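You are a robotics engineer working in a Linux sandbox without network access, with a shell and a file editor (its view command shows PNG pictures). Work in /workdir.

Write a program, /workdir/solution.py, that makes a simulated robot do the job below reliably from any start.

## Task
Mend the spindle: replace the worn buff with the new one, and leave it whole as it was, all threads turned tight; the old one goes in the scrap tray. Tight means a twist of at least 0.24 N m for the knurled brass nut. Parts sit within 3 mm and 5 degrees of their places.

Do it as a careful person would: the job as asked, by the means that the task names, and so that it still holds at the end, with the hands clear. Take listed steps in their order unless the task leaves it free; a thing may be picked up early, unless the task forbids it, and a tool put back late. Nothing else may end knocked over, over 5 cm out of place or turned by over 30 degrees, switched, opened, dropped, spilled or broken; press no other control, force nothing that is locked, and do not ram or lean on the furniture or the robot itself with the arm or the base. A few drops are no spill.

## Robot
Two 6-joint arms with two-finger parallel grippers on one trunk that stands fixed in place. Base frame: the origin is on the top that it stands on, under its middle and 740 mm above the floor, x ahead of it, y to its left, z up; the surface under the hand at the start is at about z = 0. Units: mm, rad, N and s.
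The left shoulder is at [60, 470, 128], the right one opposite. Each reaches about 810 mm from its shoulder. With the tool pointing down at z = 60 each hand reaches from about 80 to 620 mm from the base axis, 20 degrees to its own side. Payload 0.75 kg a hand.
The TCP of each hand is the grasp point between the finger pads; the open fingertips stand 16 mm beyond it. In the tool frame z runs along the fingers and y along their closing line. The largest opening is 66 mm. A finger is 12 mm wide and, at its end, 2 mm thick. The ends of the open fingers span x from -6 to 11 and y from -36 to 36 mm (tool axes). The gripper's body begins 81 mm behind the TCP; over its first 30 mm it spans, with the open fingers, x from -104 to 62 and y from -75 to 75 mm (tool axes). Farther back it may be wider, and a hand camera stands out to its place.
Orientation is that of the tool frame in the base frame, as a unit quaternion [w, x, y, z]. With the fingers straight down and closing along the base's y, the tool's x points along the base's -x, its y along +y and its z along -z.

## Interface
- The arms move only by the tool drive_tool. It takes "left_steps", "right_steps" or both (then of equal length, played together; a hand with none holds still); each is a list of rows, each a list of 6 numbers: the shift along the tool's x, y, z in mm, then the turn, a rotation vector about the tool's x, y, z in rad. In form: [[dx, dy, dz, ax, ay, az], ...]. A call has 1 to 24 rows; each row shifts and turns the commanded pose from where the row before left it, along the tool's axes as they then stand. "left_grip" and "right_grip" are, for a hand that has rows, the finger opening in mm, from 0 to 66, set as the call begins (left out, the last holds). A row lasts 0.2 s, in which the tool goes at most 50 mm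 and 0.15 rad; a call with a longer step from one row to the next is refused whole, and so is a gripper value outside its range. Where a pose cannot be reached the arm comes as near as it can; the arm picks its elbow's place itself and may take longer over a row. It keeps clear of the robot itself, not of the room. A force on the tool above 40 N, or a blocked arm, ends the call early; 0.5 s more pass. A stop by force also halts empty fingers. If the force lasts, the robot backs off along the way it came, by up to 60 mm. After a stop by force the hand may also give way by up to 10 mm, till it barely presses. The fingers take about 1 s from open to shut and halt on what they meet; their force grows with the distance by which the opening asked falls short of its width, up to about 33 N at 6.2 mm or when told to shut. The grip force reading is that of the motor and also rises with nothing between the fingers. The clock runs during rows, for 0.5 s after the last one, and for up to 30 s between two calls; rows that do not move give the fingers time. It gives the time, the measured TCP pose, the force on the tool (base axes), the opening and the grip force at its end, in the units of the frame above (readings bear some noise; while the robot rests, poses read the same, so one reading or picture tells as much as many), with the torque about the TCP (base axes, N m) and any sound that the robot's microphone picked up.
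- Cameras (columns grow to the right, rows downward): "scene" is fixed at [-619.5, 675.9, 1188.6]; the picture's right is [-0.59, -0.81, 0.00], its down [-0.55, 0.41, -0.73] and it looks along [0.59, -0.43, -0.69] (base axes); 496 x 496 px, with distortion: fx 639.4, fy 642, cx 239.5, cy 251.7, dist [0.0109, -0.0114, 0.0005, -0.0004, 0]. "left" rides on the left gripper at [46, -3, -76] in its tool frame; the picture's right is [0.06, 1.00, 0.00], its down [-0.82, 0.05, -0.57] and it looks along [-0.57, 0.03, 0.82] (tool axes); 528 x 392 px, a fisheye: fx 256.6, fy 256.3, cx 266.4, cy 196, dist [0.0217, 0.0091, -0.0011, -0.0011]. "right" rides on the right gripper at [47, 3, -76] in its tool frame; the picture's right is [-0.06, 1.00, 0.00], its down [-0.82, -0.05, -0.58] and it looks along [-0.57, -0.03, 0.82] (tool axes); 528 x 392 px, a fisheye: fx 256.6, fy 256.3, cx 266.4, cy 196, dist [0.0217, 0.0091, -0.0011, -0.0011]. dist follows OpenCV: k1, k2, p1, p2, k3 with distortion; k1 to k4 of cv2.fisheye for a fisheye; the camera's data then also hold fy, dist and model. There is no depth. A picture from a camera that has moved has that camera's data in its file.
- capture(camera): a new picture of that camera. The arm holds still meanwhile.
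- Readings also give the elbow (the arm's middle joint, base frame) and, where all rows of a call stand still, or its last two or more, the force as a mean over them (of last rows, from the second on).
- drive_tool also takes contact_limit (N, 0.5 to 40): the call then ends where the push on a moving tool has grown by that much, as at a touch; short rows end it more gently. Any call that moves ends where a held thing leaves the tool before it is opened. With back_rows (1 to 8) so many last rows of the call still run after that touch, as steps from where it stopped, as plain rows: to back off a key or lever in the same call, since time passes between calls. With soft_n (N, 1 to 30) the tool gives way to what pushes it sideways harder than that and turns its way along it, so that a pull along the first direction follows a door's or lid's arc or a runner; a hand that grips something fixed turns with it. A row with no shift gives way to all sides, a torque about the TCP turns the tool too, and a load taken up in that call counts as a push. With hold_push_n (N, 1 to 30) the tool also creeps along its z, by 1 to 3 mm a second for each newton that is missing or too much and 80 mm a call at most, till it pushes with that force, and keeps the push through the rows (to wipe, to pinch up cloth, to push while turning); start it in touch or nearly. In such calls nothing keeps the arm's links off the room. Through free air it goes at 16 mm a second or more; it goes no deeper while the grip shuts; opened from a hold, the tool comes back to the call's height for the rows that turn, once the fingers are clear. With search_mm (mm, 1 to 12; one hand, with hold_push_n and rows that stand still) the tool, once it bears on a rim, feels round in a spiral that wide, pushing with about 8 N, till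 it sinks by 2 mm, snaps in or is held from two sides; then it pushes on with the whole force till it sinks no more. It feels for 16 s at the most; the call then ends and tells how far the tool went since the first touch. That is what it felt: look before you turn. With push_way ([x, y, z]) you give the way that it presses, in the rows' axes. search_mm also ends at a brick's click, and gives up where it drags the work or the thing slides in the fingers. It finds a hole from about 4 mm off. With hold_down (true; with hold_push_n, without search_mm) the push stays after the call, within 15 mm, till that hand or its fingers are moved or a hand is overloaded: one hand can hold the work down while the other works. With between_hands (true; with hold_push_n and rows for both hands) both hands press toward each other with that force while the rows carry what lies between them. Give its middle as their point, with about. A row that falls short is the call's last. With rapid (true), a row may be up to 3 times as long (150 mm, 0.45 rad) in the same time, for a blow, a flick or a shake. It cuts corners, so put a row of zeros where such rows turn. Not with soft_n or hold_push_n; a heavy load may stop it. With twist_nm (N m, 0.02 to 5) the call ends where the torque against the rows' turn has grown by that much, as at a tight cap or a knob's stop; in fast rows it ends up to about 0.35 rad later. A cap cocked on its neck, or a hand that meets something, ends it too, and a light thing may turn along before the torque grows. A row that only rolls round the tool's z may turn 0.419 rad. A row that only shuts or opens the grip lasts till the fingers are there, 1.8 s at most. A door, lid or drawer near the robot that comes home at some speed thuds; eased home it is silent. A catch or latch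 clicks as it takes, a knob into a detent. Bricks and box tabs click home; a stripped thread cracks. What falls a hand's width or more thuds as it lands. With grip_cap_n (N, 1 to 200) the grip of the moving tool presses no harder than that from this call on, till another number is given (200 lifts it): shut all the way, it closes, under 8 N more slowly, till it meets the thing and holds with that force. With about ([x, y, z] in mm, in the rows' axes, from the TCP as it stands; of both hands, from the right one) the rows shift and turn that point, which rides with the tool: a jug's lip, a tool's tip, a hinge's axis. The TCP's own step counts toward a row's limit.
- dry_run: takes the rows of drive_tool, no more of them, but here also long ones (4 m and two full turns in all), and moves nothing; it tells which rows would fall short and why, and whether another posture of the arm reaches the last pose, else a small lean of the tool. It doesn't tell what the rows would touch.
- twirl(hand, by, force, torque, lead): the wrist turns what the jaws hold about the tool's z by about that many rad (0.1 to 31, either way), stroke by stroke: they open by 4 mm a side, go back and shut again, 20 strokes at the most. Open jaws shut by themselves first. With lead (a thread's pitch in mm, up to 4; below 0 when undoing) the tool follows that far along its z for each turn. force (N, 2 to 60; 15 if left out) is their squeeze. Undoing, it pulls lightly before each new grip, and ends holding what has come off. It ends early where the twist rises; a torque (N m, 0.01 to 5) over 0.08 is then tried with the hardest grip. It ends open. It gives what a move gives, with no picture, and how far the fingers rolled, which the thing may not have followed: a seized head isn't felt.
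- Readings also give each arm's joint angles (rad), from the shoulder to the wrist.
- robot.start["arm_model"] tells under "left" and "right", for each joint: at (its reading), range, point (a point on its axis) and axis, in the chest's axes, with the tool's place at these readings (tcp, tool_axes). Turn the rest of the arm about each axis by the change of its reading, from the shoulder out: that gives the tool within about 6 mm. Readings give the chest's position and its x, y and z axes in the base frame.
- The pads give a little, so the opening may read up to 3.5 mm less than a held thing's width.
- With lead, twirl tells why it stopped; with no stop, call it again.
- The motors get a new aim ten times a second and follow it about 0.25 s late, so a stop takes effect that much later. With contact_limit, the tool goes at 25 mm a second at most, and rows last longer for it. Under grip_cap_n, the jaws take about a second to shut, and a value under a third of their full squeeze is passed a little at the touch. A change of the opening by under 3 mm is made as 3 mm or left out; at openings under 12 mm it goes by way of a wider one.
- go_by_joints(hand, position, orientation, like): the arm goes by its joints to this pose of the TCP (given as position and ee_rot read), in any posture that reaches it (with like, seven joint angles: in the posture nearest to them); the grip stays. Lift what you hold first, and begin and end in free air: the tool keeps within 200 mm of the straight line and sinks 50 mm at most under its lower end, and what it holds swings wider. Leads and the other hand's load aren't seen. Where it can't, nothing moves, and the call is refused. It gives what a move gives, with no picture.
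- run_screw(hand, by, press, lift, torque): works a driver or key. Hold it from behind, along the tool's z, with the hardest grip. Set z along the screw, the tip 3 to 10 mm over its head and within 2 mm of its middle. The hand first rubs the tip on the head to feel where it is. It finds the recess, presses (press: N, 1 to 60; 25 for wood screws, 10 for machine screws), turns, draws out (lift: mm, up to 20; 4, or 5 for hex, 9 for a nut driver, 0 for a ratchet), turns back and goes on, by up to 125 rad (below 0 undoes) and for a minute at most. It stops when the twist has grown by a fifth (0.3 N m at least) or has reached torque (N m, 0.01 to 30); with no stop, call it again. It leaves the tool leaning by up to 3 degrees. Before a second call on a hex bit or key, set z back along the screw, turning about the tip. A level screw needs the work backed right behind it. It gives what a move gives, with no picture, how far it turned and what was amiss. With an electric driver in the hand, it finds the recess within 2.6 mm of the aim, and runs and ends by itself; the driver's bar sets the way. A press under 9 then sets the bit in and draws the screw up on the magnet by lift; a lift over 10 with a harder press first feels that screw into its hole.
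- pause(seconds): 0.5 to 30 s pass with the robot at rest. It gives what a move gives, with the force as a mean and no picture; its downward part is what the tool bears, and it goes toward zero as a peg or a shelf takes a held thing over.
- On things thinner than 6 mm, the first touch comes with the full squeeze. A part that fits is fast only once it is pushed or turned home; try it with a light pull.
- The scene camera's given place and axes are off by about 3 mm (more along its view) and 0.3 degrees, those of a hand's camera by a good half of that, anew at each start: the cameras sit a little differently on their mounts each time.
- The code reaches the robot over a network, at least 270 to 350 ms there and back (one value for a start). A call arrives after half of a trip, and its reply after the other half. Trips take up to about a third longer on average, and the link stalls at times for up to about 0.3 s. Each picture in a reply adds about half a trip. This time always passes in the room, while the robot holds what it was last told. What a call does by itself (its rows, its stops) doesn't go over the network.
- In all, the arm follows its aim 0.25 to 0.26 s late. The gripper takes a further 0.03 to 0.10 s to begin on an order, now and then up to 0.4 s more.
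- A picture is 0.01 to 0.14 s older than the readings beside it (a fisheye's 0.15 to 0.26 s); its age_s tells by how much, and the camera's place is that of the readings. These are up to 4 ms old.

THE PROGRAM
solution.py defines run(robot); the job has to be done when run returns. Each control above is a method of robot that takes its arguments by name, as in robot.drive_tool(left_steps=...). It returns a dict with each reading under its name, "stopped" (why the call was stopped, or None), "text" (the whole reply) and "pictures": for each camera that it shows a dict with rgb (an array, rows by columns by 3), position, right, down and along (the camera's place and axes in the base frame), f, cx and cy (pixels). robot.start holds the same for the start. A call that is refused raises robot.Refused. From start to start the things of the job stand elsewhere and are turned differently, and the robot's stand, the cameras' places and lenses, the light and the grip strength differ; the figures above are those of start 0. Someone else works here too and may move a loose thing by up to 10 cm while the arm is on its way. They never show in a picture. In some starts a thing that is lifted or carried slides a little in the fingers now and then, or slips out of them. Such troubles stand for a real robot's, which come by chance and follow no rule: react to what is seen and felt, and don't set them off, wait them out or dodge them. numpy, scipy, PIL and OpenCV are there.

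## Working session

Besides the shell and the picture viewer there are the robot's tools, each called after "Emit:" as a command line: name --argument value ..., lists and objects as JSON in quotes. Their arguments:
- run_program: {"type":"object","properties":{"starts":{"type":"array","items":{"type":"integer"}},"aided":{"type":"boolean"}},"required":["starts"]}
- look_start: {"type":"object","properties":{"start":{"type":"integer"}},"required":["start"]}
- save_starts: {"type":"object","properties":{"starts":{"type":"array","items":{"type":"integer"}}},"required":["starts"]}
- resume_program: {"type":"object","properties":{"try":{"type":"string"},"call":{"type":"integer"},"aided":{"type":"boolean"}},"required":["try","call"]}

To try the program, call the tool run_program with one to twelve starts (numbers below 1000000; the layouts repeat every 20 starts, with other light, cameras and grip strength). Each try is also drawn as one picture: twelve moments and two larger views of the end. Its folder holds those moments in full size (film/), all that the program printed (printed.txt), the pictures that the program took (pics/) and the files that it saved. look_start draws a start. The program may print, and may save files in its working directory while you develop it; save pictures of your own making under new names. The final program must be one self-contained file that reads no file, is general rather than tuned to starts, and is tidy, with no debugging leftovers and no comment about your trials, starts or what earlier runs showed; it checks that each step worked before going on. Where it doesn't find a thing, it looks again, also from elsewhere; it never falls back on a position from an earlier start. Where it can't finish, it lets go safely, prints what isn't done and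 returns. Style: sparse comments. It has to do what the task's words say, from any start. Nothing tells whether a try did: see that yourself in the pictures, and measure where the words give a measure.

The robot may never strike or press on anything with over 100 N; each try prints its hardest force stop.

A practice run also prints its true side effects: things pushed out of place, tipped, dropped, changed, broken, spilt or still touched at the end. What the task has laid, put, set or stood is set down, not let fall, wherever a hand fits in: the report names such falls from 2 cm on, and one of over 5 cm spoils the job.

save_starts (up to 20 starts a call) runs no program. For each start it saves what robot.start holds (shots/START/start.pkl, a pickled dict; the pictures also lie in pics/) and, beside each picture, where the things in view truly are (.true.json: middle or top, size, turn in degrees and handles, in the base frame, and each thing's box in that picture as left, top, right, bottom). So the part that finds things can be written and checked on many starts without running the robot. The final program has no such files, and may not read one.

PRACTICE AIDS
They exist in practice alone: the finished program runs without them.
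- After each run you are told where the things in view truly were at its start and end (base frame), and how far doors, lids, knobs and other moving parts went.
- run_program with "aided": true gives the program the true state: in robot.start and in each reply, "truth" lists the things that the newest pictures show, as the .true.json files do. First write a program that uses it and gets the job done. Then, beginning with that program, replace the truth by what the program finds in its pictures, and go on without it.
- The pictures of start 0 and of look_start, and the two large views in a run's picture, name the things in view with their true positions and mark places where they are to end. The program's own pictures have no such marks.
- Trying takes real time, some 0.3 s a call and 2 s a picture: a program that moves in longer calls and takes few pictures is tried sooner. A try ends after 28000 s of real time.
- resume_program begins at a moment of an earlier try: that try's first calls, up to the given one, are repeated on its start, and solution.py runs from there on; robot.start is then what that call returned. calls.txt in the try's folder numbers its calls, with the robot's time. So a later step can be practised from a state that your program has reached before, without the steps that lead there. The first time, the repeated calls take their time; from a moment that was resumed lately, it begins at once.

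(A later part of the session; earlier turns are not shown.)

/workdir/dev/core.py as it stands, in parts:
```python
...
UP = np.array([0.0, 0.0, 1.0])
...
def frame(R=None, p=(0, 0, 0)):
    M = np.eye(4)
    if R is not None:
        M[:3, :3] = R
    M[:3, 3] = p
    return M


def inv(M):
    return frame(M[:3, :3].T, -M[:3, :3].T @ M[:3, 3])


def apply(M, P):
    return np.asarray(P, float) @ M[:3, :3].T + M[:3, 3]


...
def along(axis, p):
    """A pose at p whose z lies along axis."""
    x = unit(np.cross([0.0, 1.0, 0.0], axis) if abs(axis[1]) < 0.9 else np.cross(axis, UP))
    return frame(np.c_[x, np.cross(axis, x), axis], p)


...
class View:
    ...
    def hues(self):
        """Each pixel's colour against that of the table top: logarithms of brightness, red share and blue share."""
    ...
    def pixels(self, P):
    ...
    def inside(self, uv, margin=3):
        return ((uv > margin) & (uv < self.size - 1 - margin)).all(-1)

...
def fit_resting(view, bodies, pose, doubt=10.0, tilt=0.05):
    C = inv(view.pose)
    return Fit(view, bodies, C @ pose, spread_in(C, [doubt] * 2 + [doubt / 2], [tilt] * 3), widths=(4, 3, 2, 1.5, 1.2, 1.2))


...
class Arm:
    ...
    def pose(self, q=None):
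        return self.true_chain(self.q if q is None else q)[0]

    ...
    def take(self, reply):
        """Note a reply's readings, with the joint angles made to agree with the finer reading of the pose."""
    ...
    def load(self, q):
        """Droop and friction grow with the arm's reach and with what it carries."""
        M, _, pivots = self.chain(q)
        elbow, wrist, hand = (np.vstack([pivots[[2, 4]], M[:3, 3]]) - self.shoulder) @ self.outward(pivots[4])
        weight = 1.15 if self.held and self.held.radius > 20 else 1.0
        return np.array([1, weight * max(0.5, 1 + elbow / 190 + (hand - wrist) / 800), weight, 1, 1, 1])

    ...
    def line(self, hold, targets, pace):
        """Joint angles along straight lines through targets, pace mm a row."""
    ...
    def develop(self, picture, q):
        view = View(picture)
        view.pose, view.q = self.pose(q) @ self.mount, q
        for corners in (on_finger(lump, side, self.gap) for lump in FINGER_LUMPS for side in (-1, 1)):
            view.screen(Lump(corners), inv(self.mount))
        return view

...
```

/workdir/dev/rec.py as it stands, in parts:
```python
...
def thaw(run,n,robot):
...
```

```bash
cd /workdir; for s in 0 1 4 6 7 16 17 19; do echo "--- $s"; grep -E "DROPPED|RECOVERED|PARKED|FAILED" runs/029_start$s/trace.txt | sed -E 's/array\(|\)|\.,|  +/ /g; s/\[\(.(throw|drops).*\]\s+\[\(/ [(/; s/ [0-9]+s\]/]/; s/ +/ /g' | cut -c1-130; done
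```

```text
--- 0
[94] DROPPED nut 110 [130. -15. 0.] [( [136 21 8.] , 0 ]
[115] RECOVERED nut [138.91 16.01 6.95] 0 [( [136 21 8.] , 0 ]
[138] PARKED nut [( [ 342 -126 8.] , 0 ]
[182] DROPPED flange 110 [130. -35. 0.] [( [114 -62 7.] , 180 ]
[195] RECOVERED flange [117.01 -67.95 6.33] 180 [( [114 -62 7.] , 180 ]
[240] PARKED flange [( [133 -24 7.] , 0 ]
[285] DROPPED burnisher 110 [140. 40. 0.] [( [224 127 14.] , 0 ]
[300] RECOVERED burnisher [226.92 121.72 13.17] 0 [( [224 127 14.] , 0 ]
[315] FAILED burnisher there is no clear place for the burnisher [('bring', 1033 , ('park', 1501 ] [( [224 129 39.] , 0 ]
[364] DROPPED spacer 85 [140. 30. 0.] [( [ -17 -329 13.] , 90 ]
[518] FAILED spacer the spacer was not found [('recover', 1075 , ('find', 1155 ] []
[567] DROPPED brush 85 [140. 30. 0.] [( [179 94 32.] , 3 ]
[580] RECOVERED brush [182.06 88.14 31.75] 0 [( [179 94 32.] , 3 ]
[604] PARKED brush [( [ 179 -135 16.] , 0 ]
--- 1
[94] DROPPED nut 100 [130. 15. 0.] [( [ 23 -72 17.] , 90 ]
[239] RECOVERED nut [ 38.87 -82.6 8.77] 0 [( [ 34 -87 8.] , 0 ]
[291] PARKED nut [( [142 150 8.] , 0 ]
[335] DROPPED flange 85 [145. -65. 0.] [( [235 131 32.] , 0 ]
[350] RECOVERED flange [163.29 -20.3 7.18] 180 [( [235 131 32.] , 0 ]
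[592] PARKED flange [( [131 11 7.] , 0 ]
[637] DROPPED burnisher 110 [150. -70. 0.] [( [249 147 42.] , 0 ]
[651] RECOVERED burnisher [152.71 -22.73 14.03] 180 [( [249 147 42.] , 0 ]
[895] FAILED burnisher there is no good grip on the burnisher [('bring', 1032 , ('fetch', 1064 ] [( [150 -26 14.] , 180 ]
[944] DROPPED spacer 110 [325. 115. 0.] [( [588 57 13.] , 90 ]
[1065] FAILED spacer the spacer was not found [('recover', 1075 , ('find', 1155 ] []
[1114] DROPPED brush 110 [325. 115. 0.] [( [272 155 16.] , 180 ]
[1127] RECOVERED brush [278.97 161.76 14.37] 180 [( [272 155 16.] , 180 ]
[1364] FAILED brush there is no good grip on the brush [('bring', 1032 , ('fetch', 1064 ] [( [239 137 16.] , 180 ]
--- 4
[89] DROPPED nut 85 [175. -35. 0.] [( [246 79 17.] , 90 ]
[157] RECOVERED nut [227.69 64.67 12.52] 38 [( [249 74 14.] , 38 ]
[187] PARKED nut [( [161 118 8.] , 0 ]
[233] DROPPED flange 120 [180. -20. 0.] [( [226 -77 7.] , 0 ]
[246] RECOVERED flange [206.55 -88.6 7.26] 0 [( [226 -77 7.] , 0 ]
[267] PARKED flange [( [293 250 7.] , 0 ]
[312] DROPPED burnisher 100 [155. -10. 0.] [( [167 50 14.] , 180 ]
[325] RECOVERED burnisher [146.21 38.15 13.63] 180 [( [167 50 14.] , 180 ]
[581] FAILED burnisher there is no good grip on the burnisher [('bring', 1032 , ('fetch', 1064 ] [( [147 55 14.] , 180 ]
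[630] DROPPED spacer 110 [175. -50. 0.] []
[669] RECOVERED spacer [237.75 86.58 17.97] 57 [( [684 -68 8.] , 0 ]
[1387] FAILED spacer the spacer was not found [('bring', 1032 , ('fetch', 1059 , ('find', 1155 ] [( [684 -68 8.] , 0 ]
[1434] DROPPED brush 110 [175. -45. 0.] [( [187 14 31.] , 139 ]
[1557] FAILED brush the brush was not found [('recover', 1075 , ('find', 1155 ] [( [187 14 31.] , 139 ]
--- 6
[90] DROPPED nut 110 [180. -25. 0.] [( [283 -11 29.] , 90 ]
[321] FAILED nut the nut was not found [('recover', 1075 , ('find', 1155 ] [( [283 -11 29.] , 90 ]
[368] DROPPED flange 110 [165. -10. 0.] [( [127 0 7.] , 180 ]
[381] RECOVERED flange [132.63 13.08 4.37] 180 [( [127 0 7.] , 180 ]
[427] PARKED flange [( [152 -4 7.] , 0 ]
[471] DROPPED burnisher 120 [180. -75. 0.] [( [235 188 41.] , 0 ]
[480] RECOVERED burnisher [180.39 -45.51 11.46] 180 [( [235 188 41.] , 0 ]
[647] FAILED burnisher there is no clear place for the burnisher [('bring', 1032 , ('fetch', 1058 , ('turn_over', 1437 , ('park', 
[698] DROPPED spacer 120 [165. -75. 0.] []
[922] FAILED spacer the spacer was not found [('recover', 1075 , ('find', 1155 ] []
[970] DROPPED brush 100 [210. -65. 0.] [( [310 50 88.] , 0 ]
[983] RECOVERED brush [ 220.67 -119.37 13.97] 0 [( [310 50 88.] , 0 ]
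[1005] PARKED brush [( [310 50 88.] , 0 ]
--- 7
[96] DROPPED nut 110 [115. 25. 0.] [( [71 -4 17.] , 90 ]
[217] RECOVERED nut [57.7 3.39 5.38] 0 [( [67 -4 8.] , 0 ]
[328] PARKED nut [( [163 19 8.] , 0 ]
[373] DROPPED flange 100 [140. -50. 0.] [( [159 -15 10.] , 169 ]
[396] RECOVERED flange [150.52 -7.87 8.19] 169 [( [159 -15 10.] , 169 ]
[445] PARKED flange [( [208 138 7.] , 0 ]
[490] DROPPED burnisher 110 [180. -45. 0.] [( [195 -91 14.] , 180 ]
[504] RECOVERED burnisher [185.24 -85.08 12.16] 180 [( [195 -91 14.] , 180 ]
[689] FAILED burnisher the burnisher was not found [('bring', 1038 , ('recover', 1075 , ('find', 1155 ] [( [243 -16 84.] , 159 ]
[770] DROPPED brush 120 [125. -25. 0.] [( [92 35 16.] , 180 ]
[893] FAILED brush the brush was not found [('recover', 1075 , ('find', 1155 ] [( [92 35 16.] , 180 ]
--- 16
[93] DROPPED nut 100 [115. -45. 0.] [( [ 111 -194 8.] , 0 ]
[104] RECOVERED nut [ 90.9 -190.96 7.71] 0 [( [ 111 -194 8.] , 0 ]
[125] PARKED nut [( [343 182 8.] , 0 ]
[167] DROPPED flange 85 [110. -80. 0.] [( [135 -38 7.] , 180 ]
[176] RECOVERED flange [114. -34.28 6.56] 180 [( [135 -38 7.] , 180 ]
[230] PARKED flange [( [ 153 -100 7.] , 0 ]
[274] DROPPED burnisher 100 [115. -15. 0.] [( [135 125 39.] , 0 ]
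[287] RECOVERED burnisher [95.37 43.87 13.52] 180 [( [135 125 39.] , 0 ]
[727] FAILED burnisher there is no good grip on the burnisher [('bring', 1032 , ('fetch', 1064 ] [( [203 164 16.] , 174 ]
[775] DROPPED spacer 120 [105. 0. 0.] [( [ 67 -57 8.] , 180 ]
[791] RECOVERED spacer [ 46.28 -52.24 6.49] 0 [( [ 67 -57 8.] , 180 ]
[820] PARKED spacer [( [434 50 8.] , 180 ]
[866] DROPPED brush 85 [110. -10. 0.] [( [ 95 133 43.] , 0 ]
[880] RECOVERED brush [120.92 80.75 14.92] 180 [( [ 95 133 43.] , 0 ]
[1123] FAILED brush there is no good grip on the brush [('bring', 1032 , ('fetch', 1064 ] [( [131 45 16.] , 180 ]
--- 17
[98] DROPPED nut 110 [130. 25. 0.] [( [140 18 17.] , 90 ]
[116] RECOVERED nut [135.89 48.73 7.37] 0 [( [143 39 8.] , 0 ]
[137] PARKED nut [( [166 -58 8.] , 0 ]
[182] DROPPED flange 100 [180. 30. 0.] [( [177 -4 7.] , 180 ]
[195] RECOVERED flange [170.45 5.21 6.12] 180 [( [177 -4 7.] , 180 ]
[248] PARKED flange [( [158 44 7.] , 0 ]
[294] DROPPED burnisher 120 [125. -5. 0.] [( [195 -42 23.] , 143 ]
[387] FAILED burnisher the burnisher was not found [('recover', 1075 , ('find', 1155 ] [( [195 -42 23.] , 143 ]
[435] DROPPED spacer 120 [185. 0. 0.] [( [365 54 13.] , 90 ]
[504] RECOVERED spacer [410.91 63.78 14.04] 43 [( [417 52 15.] , 44 ]
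[656] FAILED spacer the right hand cannot reach [296. 59. 192.] [('bring', 1032 , ('fetch', 1059 , ('find', 1152 , ('inspect', 116
[659] FAILED Trouble('the right hand cannot reach [303. 56. 192.]' [('entry', 83 , ('drops', 175 , ('bring', 1032 , ('fetch', 1056
--- 19
[95] DROPPED nut 120 [195. -5. 0.] [( [182 83 8.] , 0 ]
[104] RECOVERED nut [186.15 86.19 6.46] 0 [( [182 83 8.] , 0 ]
[125] PARKED nut [( [162 147 8.] , 0 ]
[170] DROPPED flange 120 [165. 40. 0.] [( [235 260 34.] , 0 ]
[179] RECOVERED flange [189.68 61.37 5.66] 180 [( [235 260 34.] , 0 ]
[232] PARKED flange [( [199 4 7.] , 0 ]
[278] DROPPED burnisher 85 [155. -65. 0.] [( [165 -11 16.] , 173 ]
[287] RECOVERED burnisher [168.57 -6.81 14.19] 172 [( [165 -11 16.] , 173 ]
[628] FAILED burnisher there is no good grip on the burnisher [('bring', 1032 , ('fetch', 1064 ] [( [120 105 14.] , 180 ]
[677] DROPPED spacer 100 [145. -60. 0.] [( [ 226 -151 13.] , 90 ]
[930] RECOVERED spacer [ 112.31 -218.38 13.43] 26 [( [ 92 -163 13.] , 90 ]
[953] FAILED spacer the left hand cannot reach [ 115. -156. 192.] [('bring', 1032 , ('fetch', 1059 , ('find', 1152 , ('inspect', 1
[956] FAILED Trouble('the left hand cannot reach [ 115. -155. 192.]' [('entry', 83 , ('drops', 175 , ('bring', 1032 , ('fetch', 10
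```

```bash
cd /workdir && t() { awk -v a=$2 -v b=$3 '{n=substr($1,2)+0} n>=a && n<=b' runs/$1/trace.txt | grep -v fallen | cut -c1-${4:-170}; }; declare -f t > dev/t.sh; t 029_start4 325 375; echo; t 029_start1 1127 1160
```

```text
[325 734s] found burnisher [146.21  38.15  27.63] lean 180 off by [-8.79 48.15 27.63]
[325 734s] RECOVERED burnisher [146.21  38.15  13.63] 180 [(array([167.,  50.,  14.]), 180)]
[325 734s] == recovered burnisher
[325 734s] == burnisher park left
[326 734s] way left 0 deg 0.0 cost 0
[331 748s] confirm burnisher 0.93/176 [-0.01  0.18  0.19] z -0.2 tilt 0.4
[333 751s] confirm burnisher 0.96/162 [-0.25 -0.07 -0.17] z -0.4 tilt 0.2
[333 751s]    poise [ 0.04 -2.98] 8.7 1.2
[334 753s]    poise [-0.71 -0.51] 6.2 0.3
[335 755s]    poise [-1.06  1.26] 6.4 0.1
[336 757s]    poise [ 0.35 -0.96] 7.0 0.6
[337 759s]    poise [-0.5  1.1] 7.2 0.1
[338 761s]    poise [-0.11 -1.22] 7.5 0.7
[340 765s] at [1.52 0.66 1.66] tilt [0.3 0. ] gap 42.6 F [-3. -1.  1.] M [ 0.06 -0.05  0.01] q6 -0.00
[341 766s] grip burnisher 0.0 25.6
[346 771s] way left 20 deg 0.0 cost 0
[351 789s] found burnisher [155.08  39.4   27.79] lean 180 off by [ 8.87  1.25 27.79]
[352 789s] way left 0 deg 0.0 cost 0
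[357 802s] confirm burnisher 0.93/176 [ 0.03  0.4  -0.3 ] z -0.5 tilt 0.5
[359 805s] confirm burnisher 0.94/162 [-0.12  0.04  0.12] z -0.4 tilt 0.3
[359 805s]    poise [-0.29 -2.49] 8.8 1.0
[360 808s]    poise [-1.95  0.41] 4.5 0.2
[361 810s]    poise [-0.78  0.72] 4.6 0.1
[362 812s]    poise [0.17 0.91] 4.9 0.3
[363 813s]    poise [-0.81 -0.17] 5.1 0.2
[364 815s]    poise [-0.49  0.09] 5.2 0.3
[365 818s] at [0.29 0.28 2.01] tilt [0.5 0.3] gap 42.3 F [-2. -1.  4.] M [0.15 0.11 0.09] q6 0.00
[366 819s] grip burnisher 0.0 26.1
[371 824s] way left 20 deg 0.0 cost 0

[1127 2732s] found brush [278.97 161.76  30.37] lean 180 off by [-46.03  46.76  30.37]
[1127 2732s] RECOVERED brush [278.97 161.76  14.37] 180 [(array([272., 155.,  16.]), 180)]
[1127 2732s] == recovered brush
[1127 2732s] == brush park left
[1128 2732s] way left 0 deg 0.0 cost 0
[1133 2746s] confirm brush 0.90/195 [ 0.02 -0.38  0.1 ] z -1.5 tilt 0.4
[1135 2749s] confirm brush 0.86/178 [0.14 0.62 0.3 ] z -1.2 tilt 0.5
[1135 2749s]    poise [ 1.98 -1.59] 6.5 1.2
[1136 2751s]    poise [-0.78  1.46] 4.2 0.2
[1137 2753s]    poise [-0.43 -0.26] 4.4 0.3
[1138 2755s]    poise [-0.5  -0.21] 4.6 0.3
[1139 2757s]    poise [-0.56 -0.06] 4.8 0.4
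[1140 2759s]    poise [ 1.04 -0.66] 4.9 0.7
[1142 2763s] at [2.01 0.44 3.64] tilt [ 0.5 -0.1] gap 49.0 F [-3.  0.  8.] M [0.24 0.11 0.12] q6 -0.00
[1143 2765s] grip brush 0.0 25.8
[1148 2770s] way left 20 deg 0.0 cost 0
[1153 2787s] found brush [278.69 160.1   31.02] lean 180 off by [-0.27 -1.65 31.02]
[1154 2787s] way left 0 deg 0.0 cost 1
[1159 2802s] confirm brush 0.90/195 [-0.46  0.11 -0.01] z -1.0 tilt 0.7
```

```bash
cd /workdir && t() { awk -v a=$2 -v b=$3 '{n=substr($1,2)+0} n>=a && n<=b' runs/$1/trace.txt | sed -E 's/ +/ /g; s/\. / /g; s/\.\]/]/g' | cut -c1-${4:-170}; }; declare -f t > dev/t.sh; t 029_start1 94 239 150; echo; t 029_start7 96 140 150; grep -E "^(1[0-9][0-9]|2[0-3][0-9]) " runs/029_start1/truth.txt | grep -oE "^[0-9]+|nut [^;]*" | paste -s | cut -c1-900
```

```text
[94 213s] DROPPED nut 100 [130 15 0] [(array([ 23., -72., 17]), 90)]
[94 213s] == dropped nut
[98 221s] on shaft nut 0.21/116 [ -0.66 -0.01 172.06] hand [ 0.54 -1.13 23.91] exp 172.0
[100 226s] fallen 0.74/171 [ 199 -274 22 149] 0.76/125 [474 237 13 81] 0.64/185 [461 232 18 153] 0.66/147 [ 176 -305 17 80] 0.62/184 [463 232 15 162]
[103 240s] sight 0.79/1083 [ 2.9 -2.94 -0.12] q45 [-0.03 1.55] 0
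[105 244s] sight 0.80/1308 [-1.2 1.17 0.91] q45 [-0 0.5] 0
[107 247s] sight 0.82/948 [-0.37 -0.16 1.03] q45 [-0.04 1.16] 0
[108 247s] way right 0 deg 0.0 cost 26
[112 256s] fallen 0.55/143 [ 202 -259 22 98] 0.46/132 [ 182 -259 19 82] 0.27/59 [ 170 -328 3 18] 0.22/63 [ 169 -327 18 92] 0.23/74 [ 170 -323 3 17]
[116 271s] fallen 0.81/171 [ 197 -268 23 145] 0.67/182 [449 237 20 108] 0.65/182 [452 237 17 151] 0.59/182 [452 237 17 158] 0.59/123 [450 245 0 29]
[118 281s] way right 0 deg -1.5 cost 23
[122 291s] fallen 0.67/166 [ 217 -252 26 82] 0.55/167 [ 185 -263 24 77] 0.43/70 [ 241 -252 22 83] 0.34/71 [ 236 -235 17 97] 0.20/81 [ 183 -320 20 157]
[131 317s] way right 0 deg 1.0 cost 24
[136 330s] fallen 0.60/144 [ 284 -243 37 100] 0.29/117 [ 194 -254 0 19] 0.30/132 [ 290 -251 16 89] 0.29/138 [ 213 -239 19 92] 0.24/119 [ 189 -234 15 9
[144 355s] way right 0 deg 0.5 cost 25
[148 364s] fallen 0.64/143 [ 309 -240 25 96] 0.53/166 [ 259 -257 26 84] 0.28/59 [ 346 -231 3 22] 0.32/111 [ 356 -236 23 162] 0.27/100 [ 323 -232 17 94
[156 387s] way right 0 deg 0.5 cost 20
[160 396s] fallen 0.64/143 [ 330 -239 20 94] 0.61/132 [ 269 -255 14 84] 0.29/59 [ 230 -265 17 88] 0.26/100 [ 362 -235 1 1] 0.29/121 [ 371 -269 18 90]
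[168 420s] way right 0 deg 0.5 cost 15
[172 429s] fallen 0.38/69 [ 290 -196 17 94] 0.23/59 [ 294 -198 19 91] 0.28/93 [ 278 -206 3 22] 0.26/91 [ 373 -301 15 87] 0.25/95 [ 382 -210 17 175]
[176 444s] fallen 0.74/149 [ 182 -293 16 69] 0.79/96 [ 199 -255 18 141] 0.61/148 [249 61 18 94] 0.57/169 [ 20 -55 16 84] 0.55/171 [ 43 -28 18 77]
[178 455s] way right 0 deg 0.0 cost 26
[182 463s] fallen 0.46/145 [ 199 -233 16 100] 0.33/120 [ 204 -226 -1 15] 0.32/132 [ 224 -367 21 94] 0.34/167 [ 203 -371 17 88] 0.34/177 [ 198 -218 17 
[186 478s] fallen 0.95/128 [464 224 18 61] 0.77/171 [ 196 -258 22 154] 0.71/171 [ 197 -258 22 155] 0.68/185 [458 224 21 99] 0.70/145 [ 185 -317 18 100
[190 494s] fallen 1.00/189 [448 223 22 144] 0.98/128 [459 221 7 35] 0.78/181 [448 223 21 164] 0.75/182 [451 222 18 177] 0.74/182 [451 222 18 177]
[194 507s] fallen 0.97/187 [446 219 15 149] 0.78/183 [441 222 21 161] 0.76/183 [441 222 21 102] 0.79/129 [453 218 -0 23] 0.77/127 [441 219 9 14]
[198 518s] fallen 0.71/144 [296 39 18 81] 0.59/150 [328 25 20 99] 0.56/118 [408 265 18 78] 0.57/89 [233 7 21 168] 0.53/85 [431 257 18 87]
[199 518s] way left 42 deg -0.5 cost 46
[203 535s] # drive_tool stopped in row 8 (left hand): the force on the tool passed its limit at 42 N (the readings []
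[206 537s] fallen
[210 550s] fallen 0.79/170 [ 32 -74 14 90] 0.63/126 [ 24 -63 2 24] 0.54/169 [ 83 223 17 79] 0.53/95 [ 86 258 18 90] 0.52/107 [ 365 -290 5 14]
[213 562s] way right 42 deg 0.0 cost 10
[217 572s] fallen 0.83/179 [ 32 -74 18 90] 0.43/123 [ 27 -53 13 75] 0.39/120 [ 19 -54 1 27] 0.34/126 [ 21 -60 1 22] 0.34/166 [ 10 -66 14 93]
[219 577s] # drive_tool None ["right hand out of reach, approached as far as the arm can: row 5 (row 5: the arm would meet the robot's body; short by 
[221 579s] # drive_tool None ["right hand out of reach, approached as far as the arm can: row 1 (row 1: the arm would meet the robot's body; short by 
[223 582s] # drive_tool None ["right hand out of reach, approached as far as the arm can: row 1 (row 1: the arm would meet the robot's body; short by 
[225 584s] # drive_tool None ["right hand out of reach, approached as far as the arm can: row 1 (row 1: the arm would meet the robot's body; short by 
[227 586s] # drive_tool None ["right hand out of reach, approached as far as the arm can: row 1 (row 1: the arm would meet the robot's body; short by 
[235 606s] way right 42 deg 0.0 cost 10
[239 617s] fallen 0.98/120 [ 39 -83 1 0] 0.97/120 [ 39 -83 1 0] 0.57/179 [ 39 -83 21 180] 0.43/180 [ 39 -89 19 152] 0.34/119 [ 35 -76 10 82]
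[239 617s] found nut [ 38.87 -82.6 0.77] lean 0 off by [-91.13 -97.6 0.77]
[239 617s] RECOVERED nut [ 38.87 -82.6 8.77] 0 [(array([ 34., -87., 8]), 0)]
[239 617s] == recovered nut
[239 617s] == nut park left

[96 221s] DROPPED nut 110 [115 25 0] [(array([71., -4., 17]), 90)]
[96 221s] == dropped nut
[100 229s] fallen 0.88/148 [54 6 18 89] 0.66/171 [ 238 -273 20 150] 0.80/75 [440 361 20 126] 0.62/149 [ 240 -266 -1 32] 0.58/148 [ 240 -265 -1 33]
[101 229s] # dry_run None ["left hand would fall short: row 11 (row 11: the arm would meet the robot's body; short by 46.0 mm and 0.0 rad; another pos
[102 229s] way left 42 deg -1.5 cost 40
[105 244s] sight 0.77/1086 [ 1.26 -2.49 0.74] q45 [0.03 1.57] 0
[107 248s] sight 0.79/1308 [-0.32 -0.14 1.51] q45 [-0 0.51] 0
[109 251s] sight 0.79/954 [ 0.04 -0.66 0.56] q45 [0.04 1.17] 0
[110 251s] # dry_run None ["right hand would fall short: row 11 (row 11: the arm would meet the robot's body; short by 41.0 mm and 0.0 rad; another po
[111 251s] way right 42 deg 1.5 cost 40
[113 263s] # drive_tool None ['left hand out of reach, approached as far as the arm can: row 18 (row 18: joint 6 at its end (1 is at the shoulder); sh
[120 285s] fallen 0.33/81 [-15 -71 20 151] 0.28/80 [-16 -66 2 2] 0.22/82 [-13 -66 4 17] 0.13/72 [-13 -72 15 91] 0.16/86 [ -8 -66 24 161]
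[125 300s] fallen 0.79/171 [ 238 -268 22 147] 0.75/171 [ 238 -267 23 146] 0.69/147 [ 237 -259 17 104] 0.59/150 [ 238 -259 3 36] 0.57/122 [ 236 -264 18
[127 310s] way right 0 deg 0.0 cost 26
[131 318s] fallen 0.63/138 [ 302 -244 23 105] 0.32/65 [ 312 -269 21 163] 0.31/68 [ 314 -269 15 175] 0.32/100 [ 230 -263 17 86] 0.27/85 [ 308 -258 4 21
[140 343s] way right 0 deg 0.5 cost 25
100	nut [23, -72, 17] t90	103	nut [23, -72, 17] t90	105	nut [23, -72, 17] t90	107	nut [23, -72, 17] t90	112	nut [23, -72, 17] t90	116	nut [23, -72, 17] t90	122	nut [23, -72, 17] t90	136	nut [23, -72, 17] t90	148	nut [23, -72, 17] t90	160	nut [23, -72, 17] t90	172	nut [23, -72, 17] t90	176	nut [23, -72, 17] t90	182	nut [23, -72, 17] t90	186	nut [23, -72, 17] t90	190	nut [23, -72, 17] t90	194	nut [23, -72, 17] t90	198	nut [23, -72, 17] t90	206	nut [23, -72, 17] t90	210	nut [23, -72, 17] t90	217	nut [23, -72, 17] t90	239	nut [34, -87, 8] t0
```

```bash
cd /workdir && ls runs/029_start1/pics | head -3; ls runs/029_start1/pics | wc -l; cat dev/mont.py | head -20; python3 - <<'E'
import pickle,cv2,numpy as np
def pic(run,n):
    s,c=pickle.load(open(f'/workdir/runs/{run}/calls.pkl','rb'))
    return [np.asarray(list(c[k-1][2]['pictures'].values())[0]['rgb']) for k in n]
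ims=pic('029_start1',[100,210,217])+pic('029_start7',[100])
import re
for run,a in (('029_start0',364),('029_start17',435),('029_start19',677),('029_start17',294),('029_start4',1434)):
    n=[int(l[1:].split()[0]) for l in open(f'/workdir/runs/{run}/trace.txt') if 'fallen' in l]
    ims+=pic(run,[min(k for k in n if k>a)])
im=np.vstack([np.hstack(ims[k:k+3]) for k in (0,3,6)])
cv2.imwrite('/workdir/view/a.png',im[...,::-1])
E
```

```text
000_left.json
000_left.png
000_right.json
488
import cv2, numpy as np, sys
def montage(ims, cols, labels=None):
    h=max(i.shape[0] for i in ims); w=max(i.shape[1] for i in ims)
    rows=(len(ims)+cols-1)//cols
    M=np.zeros((rows*h,cols*w,3),np.uint8)
    for k,i in enumerate(ims):
        r,c=divmod(k,cols); M[r*h:r*h+i.shape[0],c*w:c*w+i.shape[1]]=i
        if labels: cv2.putText(M,str(labels[k]),(c*w+4,r*h+16),0,0.55,(0,255,255),2)
    return M
```

View /workdir/view/a.png

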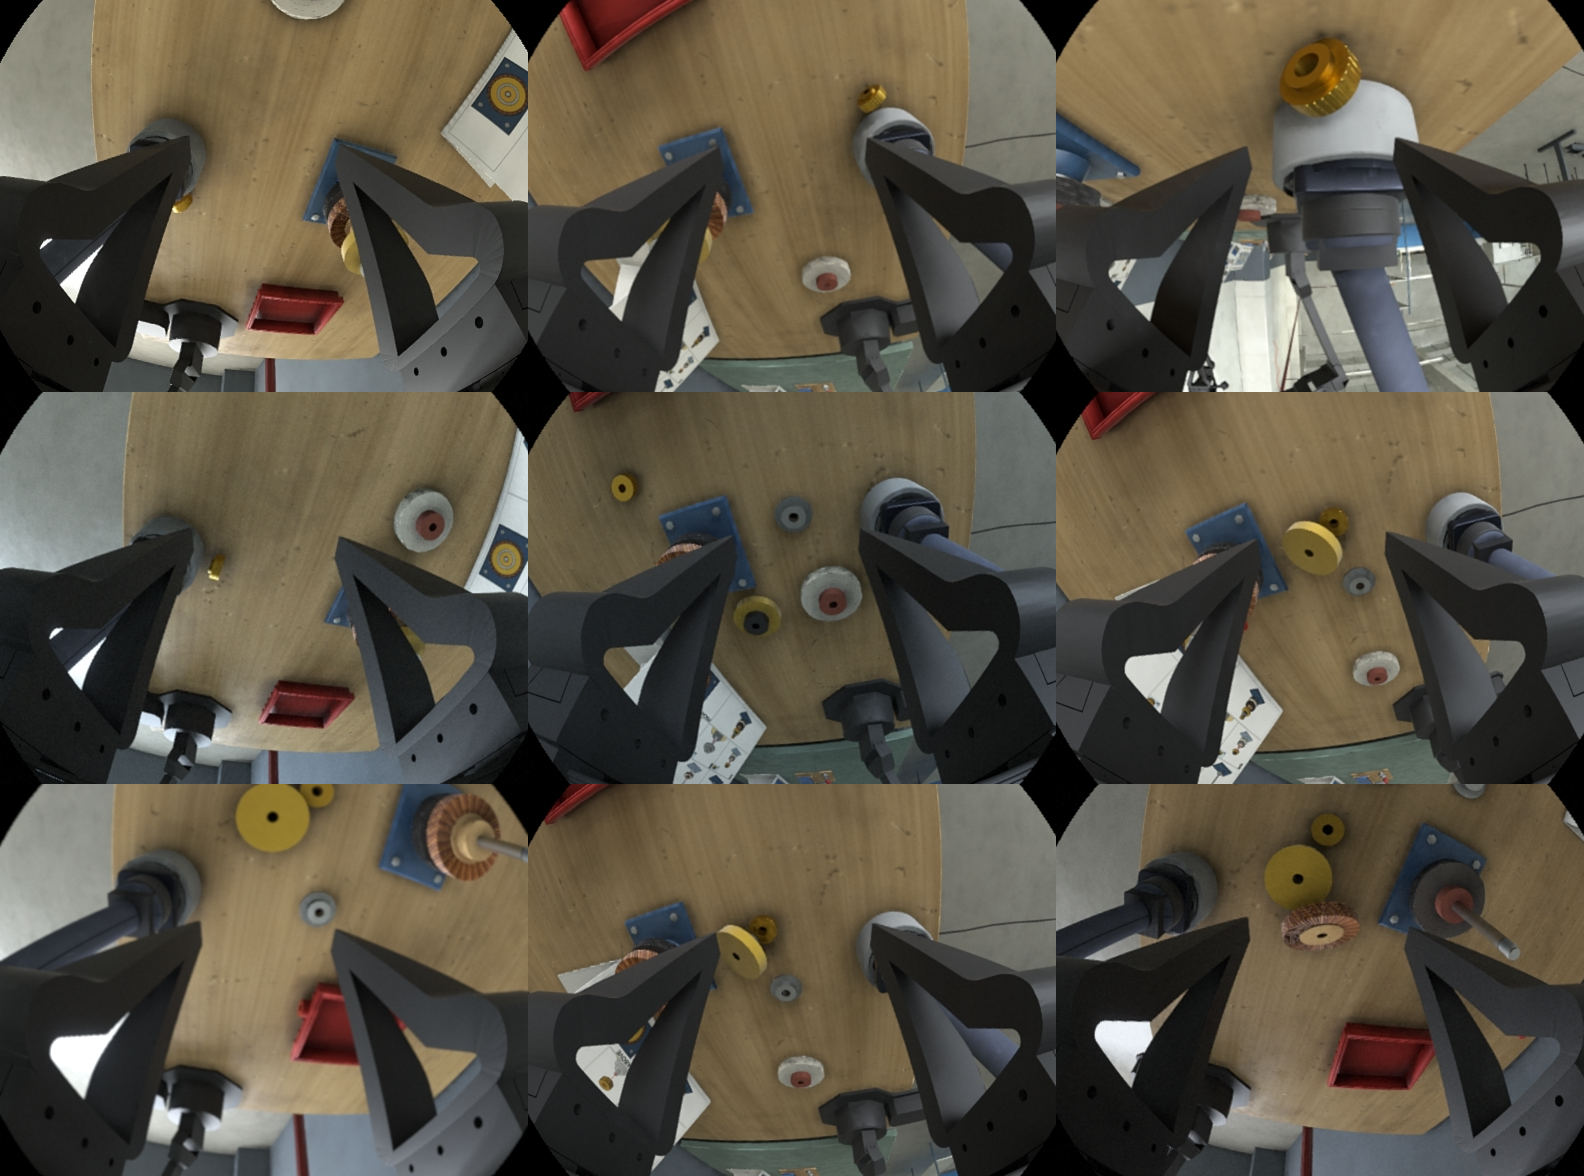

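```bash
cd /workdir && cat > dev/views.py <<'E'
import sys; sys.path.insert(0,'/workdir/dev')
import rec, core, numpy as np, pickle, glob, re
from core import *
core.note=core.snap=lambda *a,**k:None
KEY={'buff':'new buff','worn buff':'worn buff','round horsehair brush':'brush','spindle spacer':'spacer','felt burnisher':'burnisher','clamping flange':'flange','knurled brass nut':'nut'}
def captures(run,want=lambda n:True):
    start,calls=pickle.load(open(f'/workdir/runs/{run}/calls.pkl','rb'))
    states=sorted(int(re.findall(r'state_(\d+)',f)[0]) for f in glob.glob(f'/workdir/runs/{run}/state_*.pkl'))
    first=eval(open(f'/workdir/runs/{run}/plan.txt').read())[1]
    foot=[t['centre'] for t in start.get('truth',[]) if t['name']=='worn buff']
    cur=None; last=None
    for k,(name,kw,r) in enumerate(calls):
        n=first+k+1
        if isinstance(r,dict) and 'left_position' in r: last=r
        if name!='capture' or kw['camera']=='scene' or not want(n): continue
        s=[x for x in states if x>=n]
        s=s[0] if s else states[-1]
        p=[x for x in states if x<n]
        if not p: continue
        if cur!=(s,p[-1]):
            job=rec.thaw(run,p[-1],None); later=rec.thaw(run,s,None); cur=(s,p[-1])
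            for a,b in zip(job.arms,later.arms): a.error=b.error; a.views=b.views
        arm=getattr(job,kw['camera']); arm.take(last)
        view=arm.develop(r['pictures'][arm.side],arm.q)
        shift=(job.foot-np.array(foot[0],float))*[1,1,0] if foot else 0
        truth={KEY[t['name']]:(np.array(t['centre'],float)+shift,t['tilt']) for t in r.get('truth') or [] if t['name'] in KEY and 'centre' in t}
        yield n,job,arm,view,truth
E
cat > dev/t23.py <<'E'
from views import *
import collections
S=collections.defaultdict(list)
for d in sorted(glob.glob('/workdir/runs/026*'))+sorted(glob.glob('/workdir/runs/029*')):
    run=d.split('/')[-1]; seen=collections.Counter()
    for n,job,arm,view,truth in captures(run,lambda n:n%3==0):
        for p in job.parts:
            if p.name not in truth: continue
            c,t=truth[p.name]
            if t not in (0,180) or c[2]>p.height/2+5 or seen[p.name,t]>=5: continue
            up=UP if t==0 else -UP; M=inv(view.pose)@along(up,c-up*p.height/2)
            if not view.inside(view.pixels(M[:3,3]),20) or M[2,3]<0 or np.linalg.norm(M[:3,3])>550: continue
            f=fit_resting(view,[(p.shape,frame())],view.pose@M,5)
            if f.support<0.7 or f.count<4*p.radius: continue
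            m=np.zeros(view.mask.shape,np.uint8)
            cv2.fillConvexPoly(m,cv2.convexHull(view.pixels(apply(f.pose,p.shape.corners)).astype(np.int32)),1)
            m=cv2.erode(m,np.ones((3,3),np.uint8))>0
            h=view.hues[m&~view.mask]
            if len(h)>30: S[p.name].append((run,t,h[np.random.randint(len(h),size=200)])); seen[p.name,t]+=1
pickle.dump(dict(S),open('/workdir/dev/hues.pkl','wb'))
E
cd dev && time python3 t23.py && python3 - <<'E'
import pickle,numpy as np,cv2
S=pickle.load(open('/workdir/dev/hues.pkl','rb'))
ims=[]
for k,v in S.items():
    h=np.vstack([x[2] for x in v]); print(k,len(v),np.percentile(h,[10,50,90],axis=0).T.round(2).tolist())
    row=[]
    for a,b,rng in ((1,2,[[-1,1.6],[-2,1.4]]),(0,2,[[-2.5,1.5],[-2,1.4]])):
        H=np.histogram2d(h[:,a],h[:,b],(65,85),rng)[0].T[::-1]
        im=cv2.applyColorMap(cv2.resize((255*np.log1p(H)/np.log1p(H.max())).astype(np.uint8),None,fx=3.4,fy=3.4,interpolation=0),cv2.COLORMAP_HOT)
        for x in np.arange(-2.5,1.6,.5):
            u=int((x-rng[0][0])/(rng[0][1]-rng[0][0])*im.shape[1]); cv2.line(im,(u,0),(u,400),(255,120,0) if x==0 else (90,50,0))
            w=int((1.4-x)/3.4*im.shape[0]); cv2.line(im,(0,w),(400,w),(255,120,0) if x==0 else (90,50,0))
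        cv2.putText(im,k+(' red/blue' if a==1 else ' light/blue'),(3,14),0,.45,(255,255,255)); row.append(im)
    ims.append(np.vstack(row))
cv2.imwrite('/workdir/view/a.png',np.hstack(ims))
E
```

```text
new buff 86 [[-0.58, 0.15, 0.37], [-0.15, -0.14, 0.33], [0.14, 0.23, 0.26]]
flange 91 [[-0.58, -0.1, 0.26], [-0.19, -0.17, -0.11], [0.17, 0.27, 0.31]]
burnisher 75 [[-0.85, -0.06, 0.14], [-0.16, 0.01, 0.03], [-0.67, -0.49, 0.27]]
brush 37 [[-0.91, -0.44, 0.19], [0.01, 0.18, 0.29], [-0.2, -0.05, 0.03]]
spacer 64 [[-1.39, -0.68, -0.39], [0.49, 0.74, 0.9], [-0.05, 0.15, 0.22]]
nut 79 [[-0.69, -0.26, 0.18], [0.04, 0.07, 0.22], [-1.03, -0.69, -0.41]]
worn buff 34 [[-1.38, -0.65, -0.24], [-0.14, 0.26, 0.88], [0.08, 0.22, 0.29]]
real	0m16.030s
user	0m13.564s
sys	0m2.225s
```

View /workdir/view/a.png

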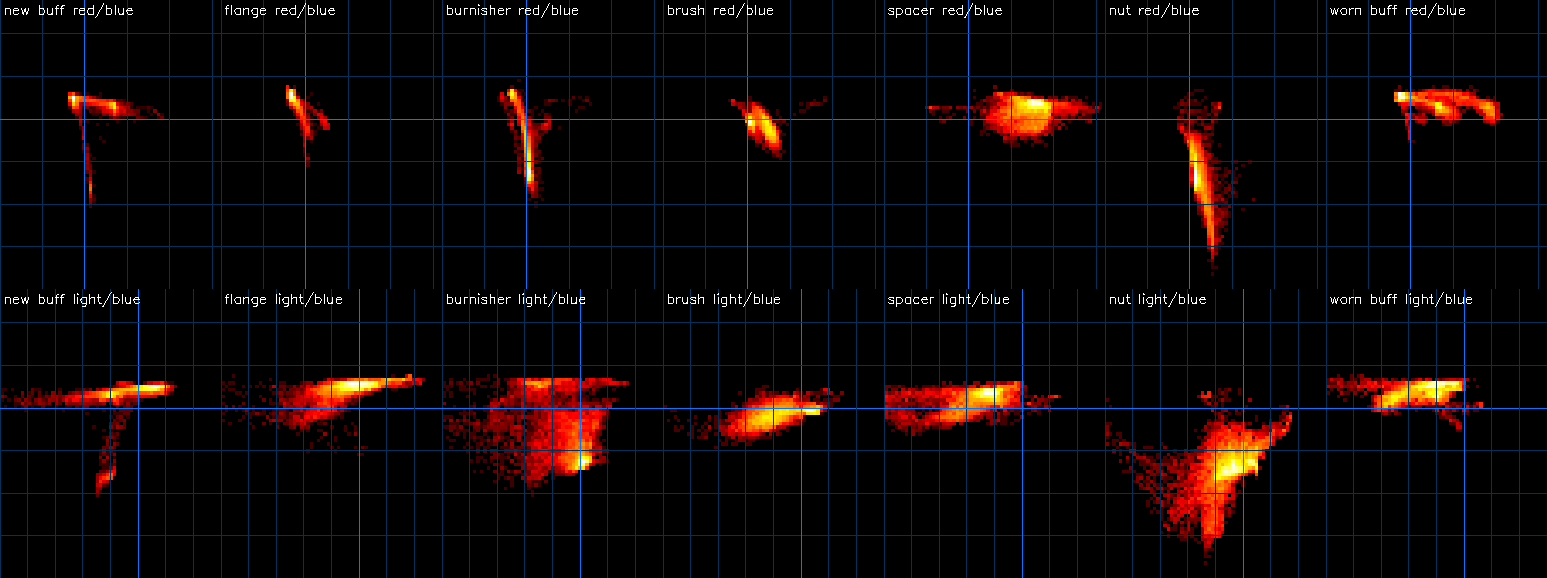

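```bash
cd /workdir && . dev/t.sh; t 029_start0 300 330 140; t 029_start6 630 647 140; for s in 0 4 6 19; do grep -oE "^[0-9]+|tray [^;]*" runs/029_start$s/truth.txt | awk '/^[0-9]/{n=$1;next} {k=$2 $3; if(k!=p) printf "%s:%s ",n,k; p=k} END{print ""}' | cut -c1-400; done
```

```text
[300 694s] fallen 0.91/272 [227 122 -1 0] 0.55/228 [229 119 3 17] 0.34/141 [225 126 34 152] 0.40/301 [227 122 4 10] 0.32/199 [247 62 41 161]
[300 694s] found burnisher [226.92 121.72 -0.83] lean 0 off by [86.92 81.72 -0.83]
[300 694s] RECOVERED burnisher [226.92 121.72 13.17] 0 [(array([224., 127., 14]), 0)]
[300 694s] == recovered burnisher
[300 694s] == burnisher park right
[303 706s] way right 42 deg -0.5 cost 35
[305 709s] way left 20 deg 0.0 cost 0
[309 718s] confirm burnisher 0.92/313 [0.11 0.33 0.22] z -0.6 tilt 0.1
[311 720s] confirm burnisher 0.93/313 [ 0.01 -0.23 0.11] z -0.5 tilt 0.0
[312 724s] at [0.34 1.42 0.5 ] tilt [ 0.2 -0.2] gap 61.9 F [-0 0 -1] M [-0.02 -0.04 0.02] q6 0.00
[313 727s] grip burnisher 36.8 2.6
[315 729s] held burnisher 0.89/272 [ 1.73 0.07 -0.28] [-0.07 -0.13 0.03] gap 37.4
[315 729s] FAILED burnisher there is no clear place for the burnisher [('bring', 1033), ('park', 1501)] [(array([224., 129., 39]), 0)]
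[321 755s] spot right [ 250 -135 0] room 25
[321 755s] spot left [250 120 0] room 23
[321 755s] == spacer park right
[325 764s] sight 0.92/583 [ 0.13 0.79 -0.43] q45 [0.03 1.23] 0
[327 767s] sight 0.82/683 [-0.08 0.28 -0.22] q45 [0.03 1.01] 0
[328 770s] at [ 0.04 -1.17 0.93] tilt [-0.1 0.2] gap 50.0 F [-1 0 -0] M [-0.05 0.01 0.04] q6 0.00
[329 771s] grip spacer 24.8 33.4
[330 775s] lifted [ -0.96 0.35 194.44] tilt [-0.1 -0.1] gap 24.8 F [-1 -0 -0] M [-0.02 0.09 -0.01] q6 0.00
[630 1583s] grip burnisher 29.6 33.1
[632 1586s] held burnisher 0.47/128 [-3.33 -0.19 -0.81] [ 0.4 -4.01 -0 ] gap 27.5
[640 1611s] confirm burnisher 0.21/302 [-0.38 2.57 -0.84] z 329.2 tilt 0.9
[640 1611s] confirm burnisher 0.43/272 [ 0.26 -5.44 -0.12] z 320.3 tilt 5.6
[647 1635s] FAILED burnisher there is no clear place for the burnisher [('bring', 1032), ('fetch', 1058), ('turn_over', 1437), ('park', 1501
3:[270,-330, 465:[236,-326, 
3:[320,-230, 119:[349,-218, 131:[384,-210, 
3:[320,-280, 155:[351,-295, 179:[390,-288, 191:[385,-307, 198:[404,-305, 750:[406,-282, 790:[410,-310, 802:[411,-340, 814:[407,-372, 
3:[320,-180, 699:[284,-185, 714:[243,-175, 723:[265,-177, 735:[223,-171, 767:[196,-181, 783:[168,-200, 798:[149,-203, 811:[177,-200, 820:[179,-200, 848:[156,-196, 916:[176,-204, 930:[180,-206, 957:[194,-216, 
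```

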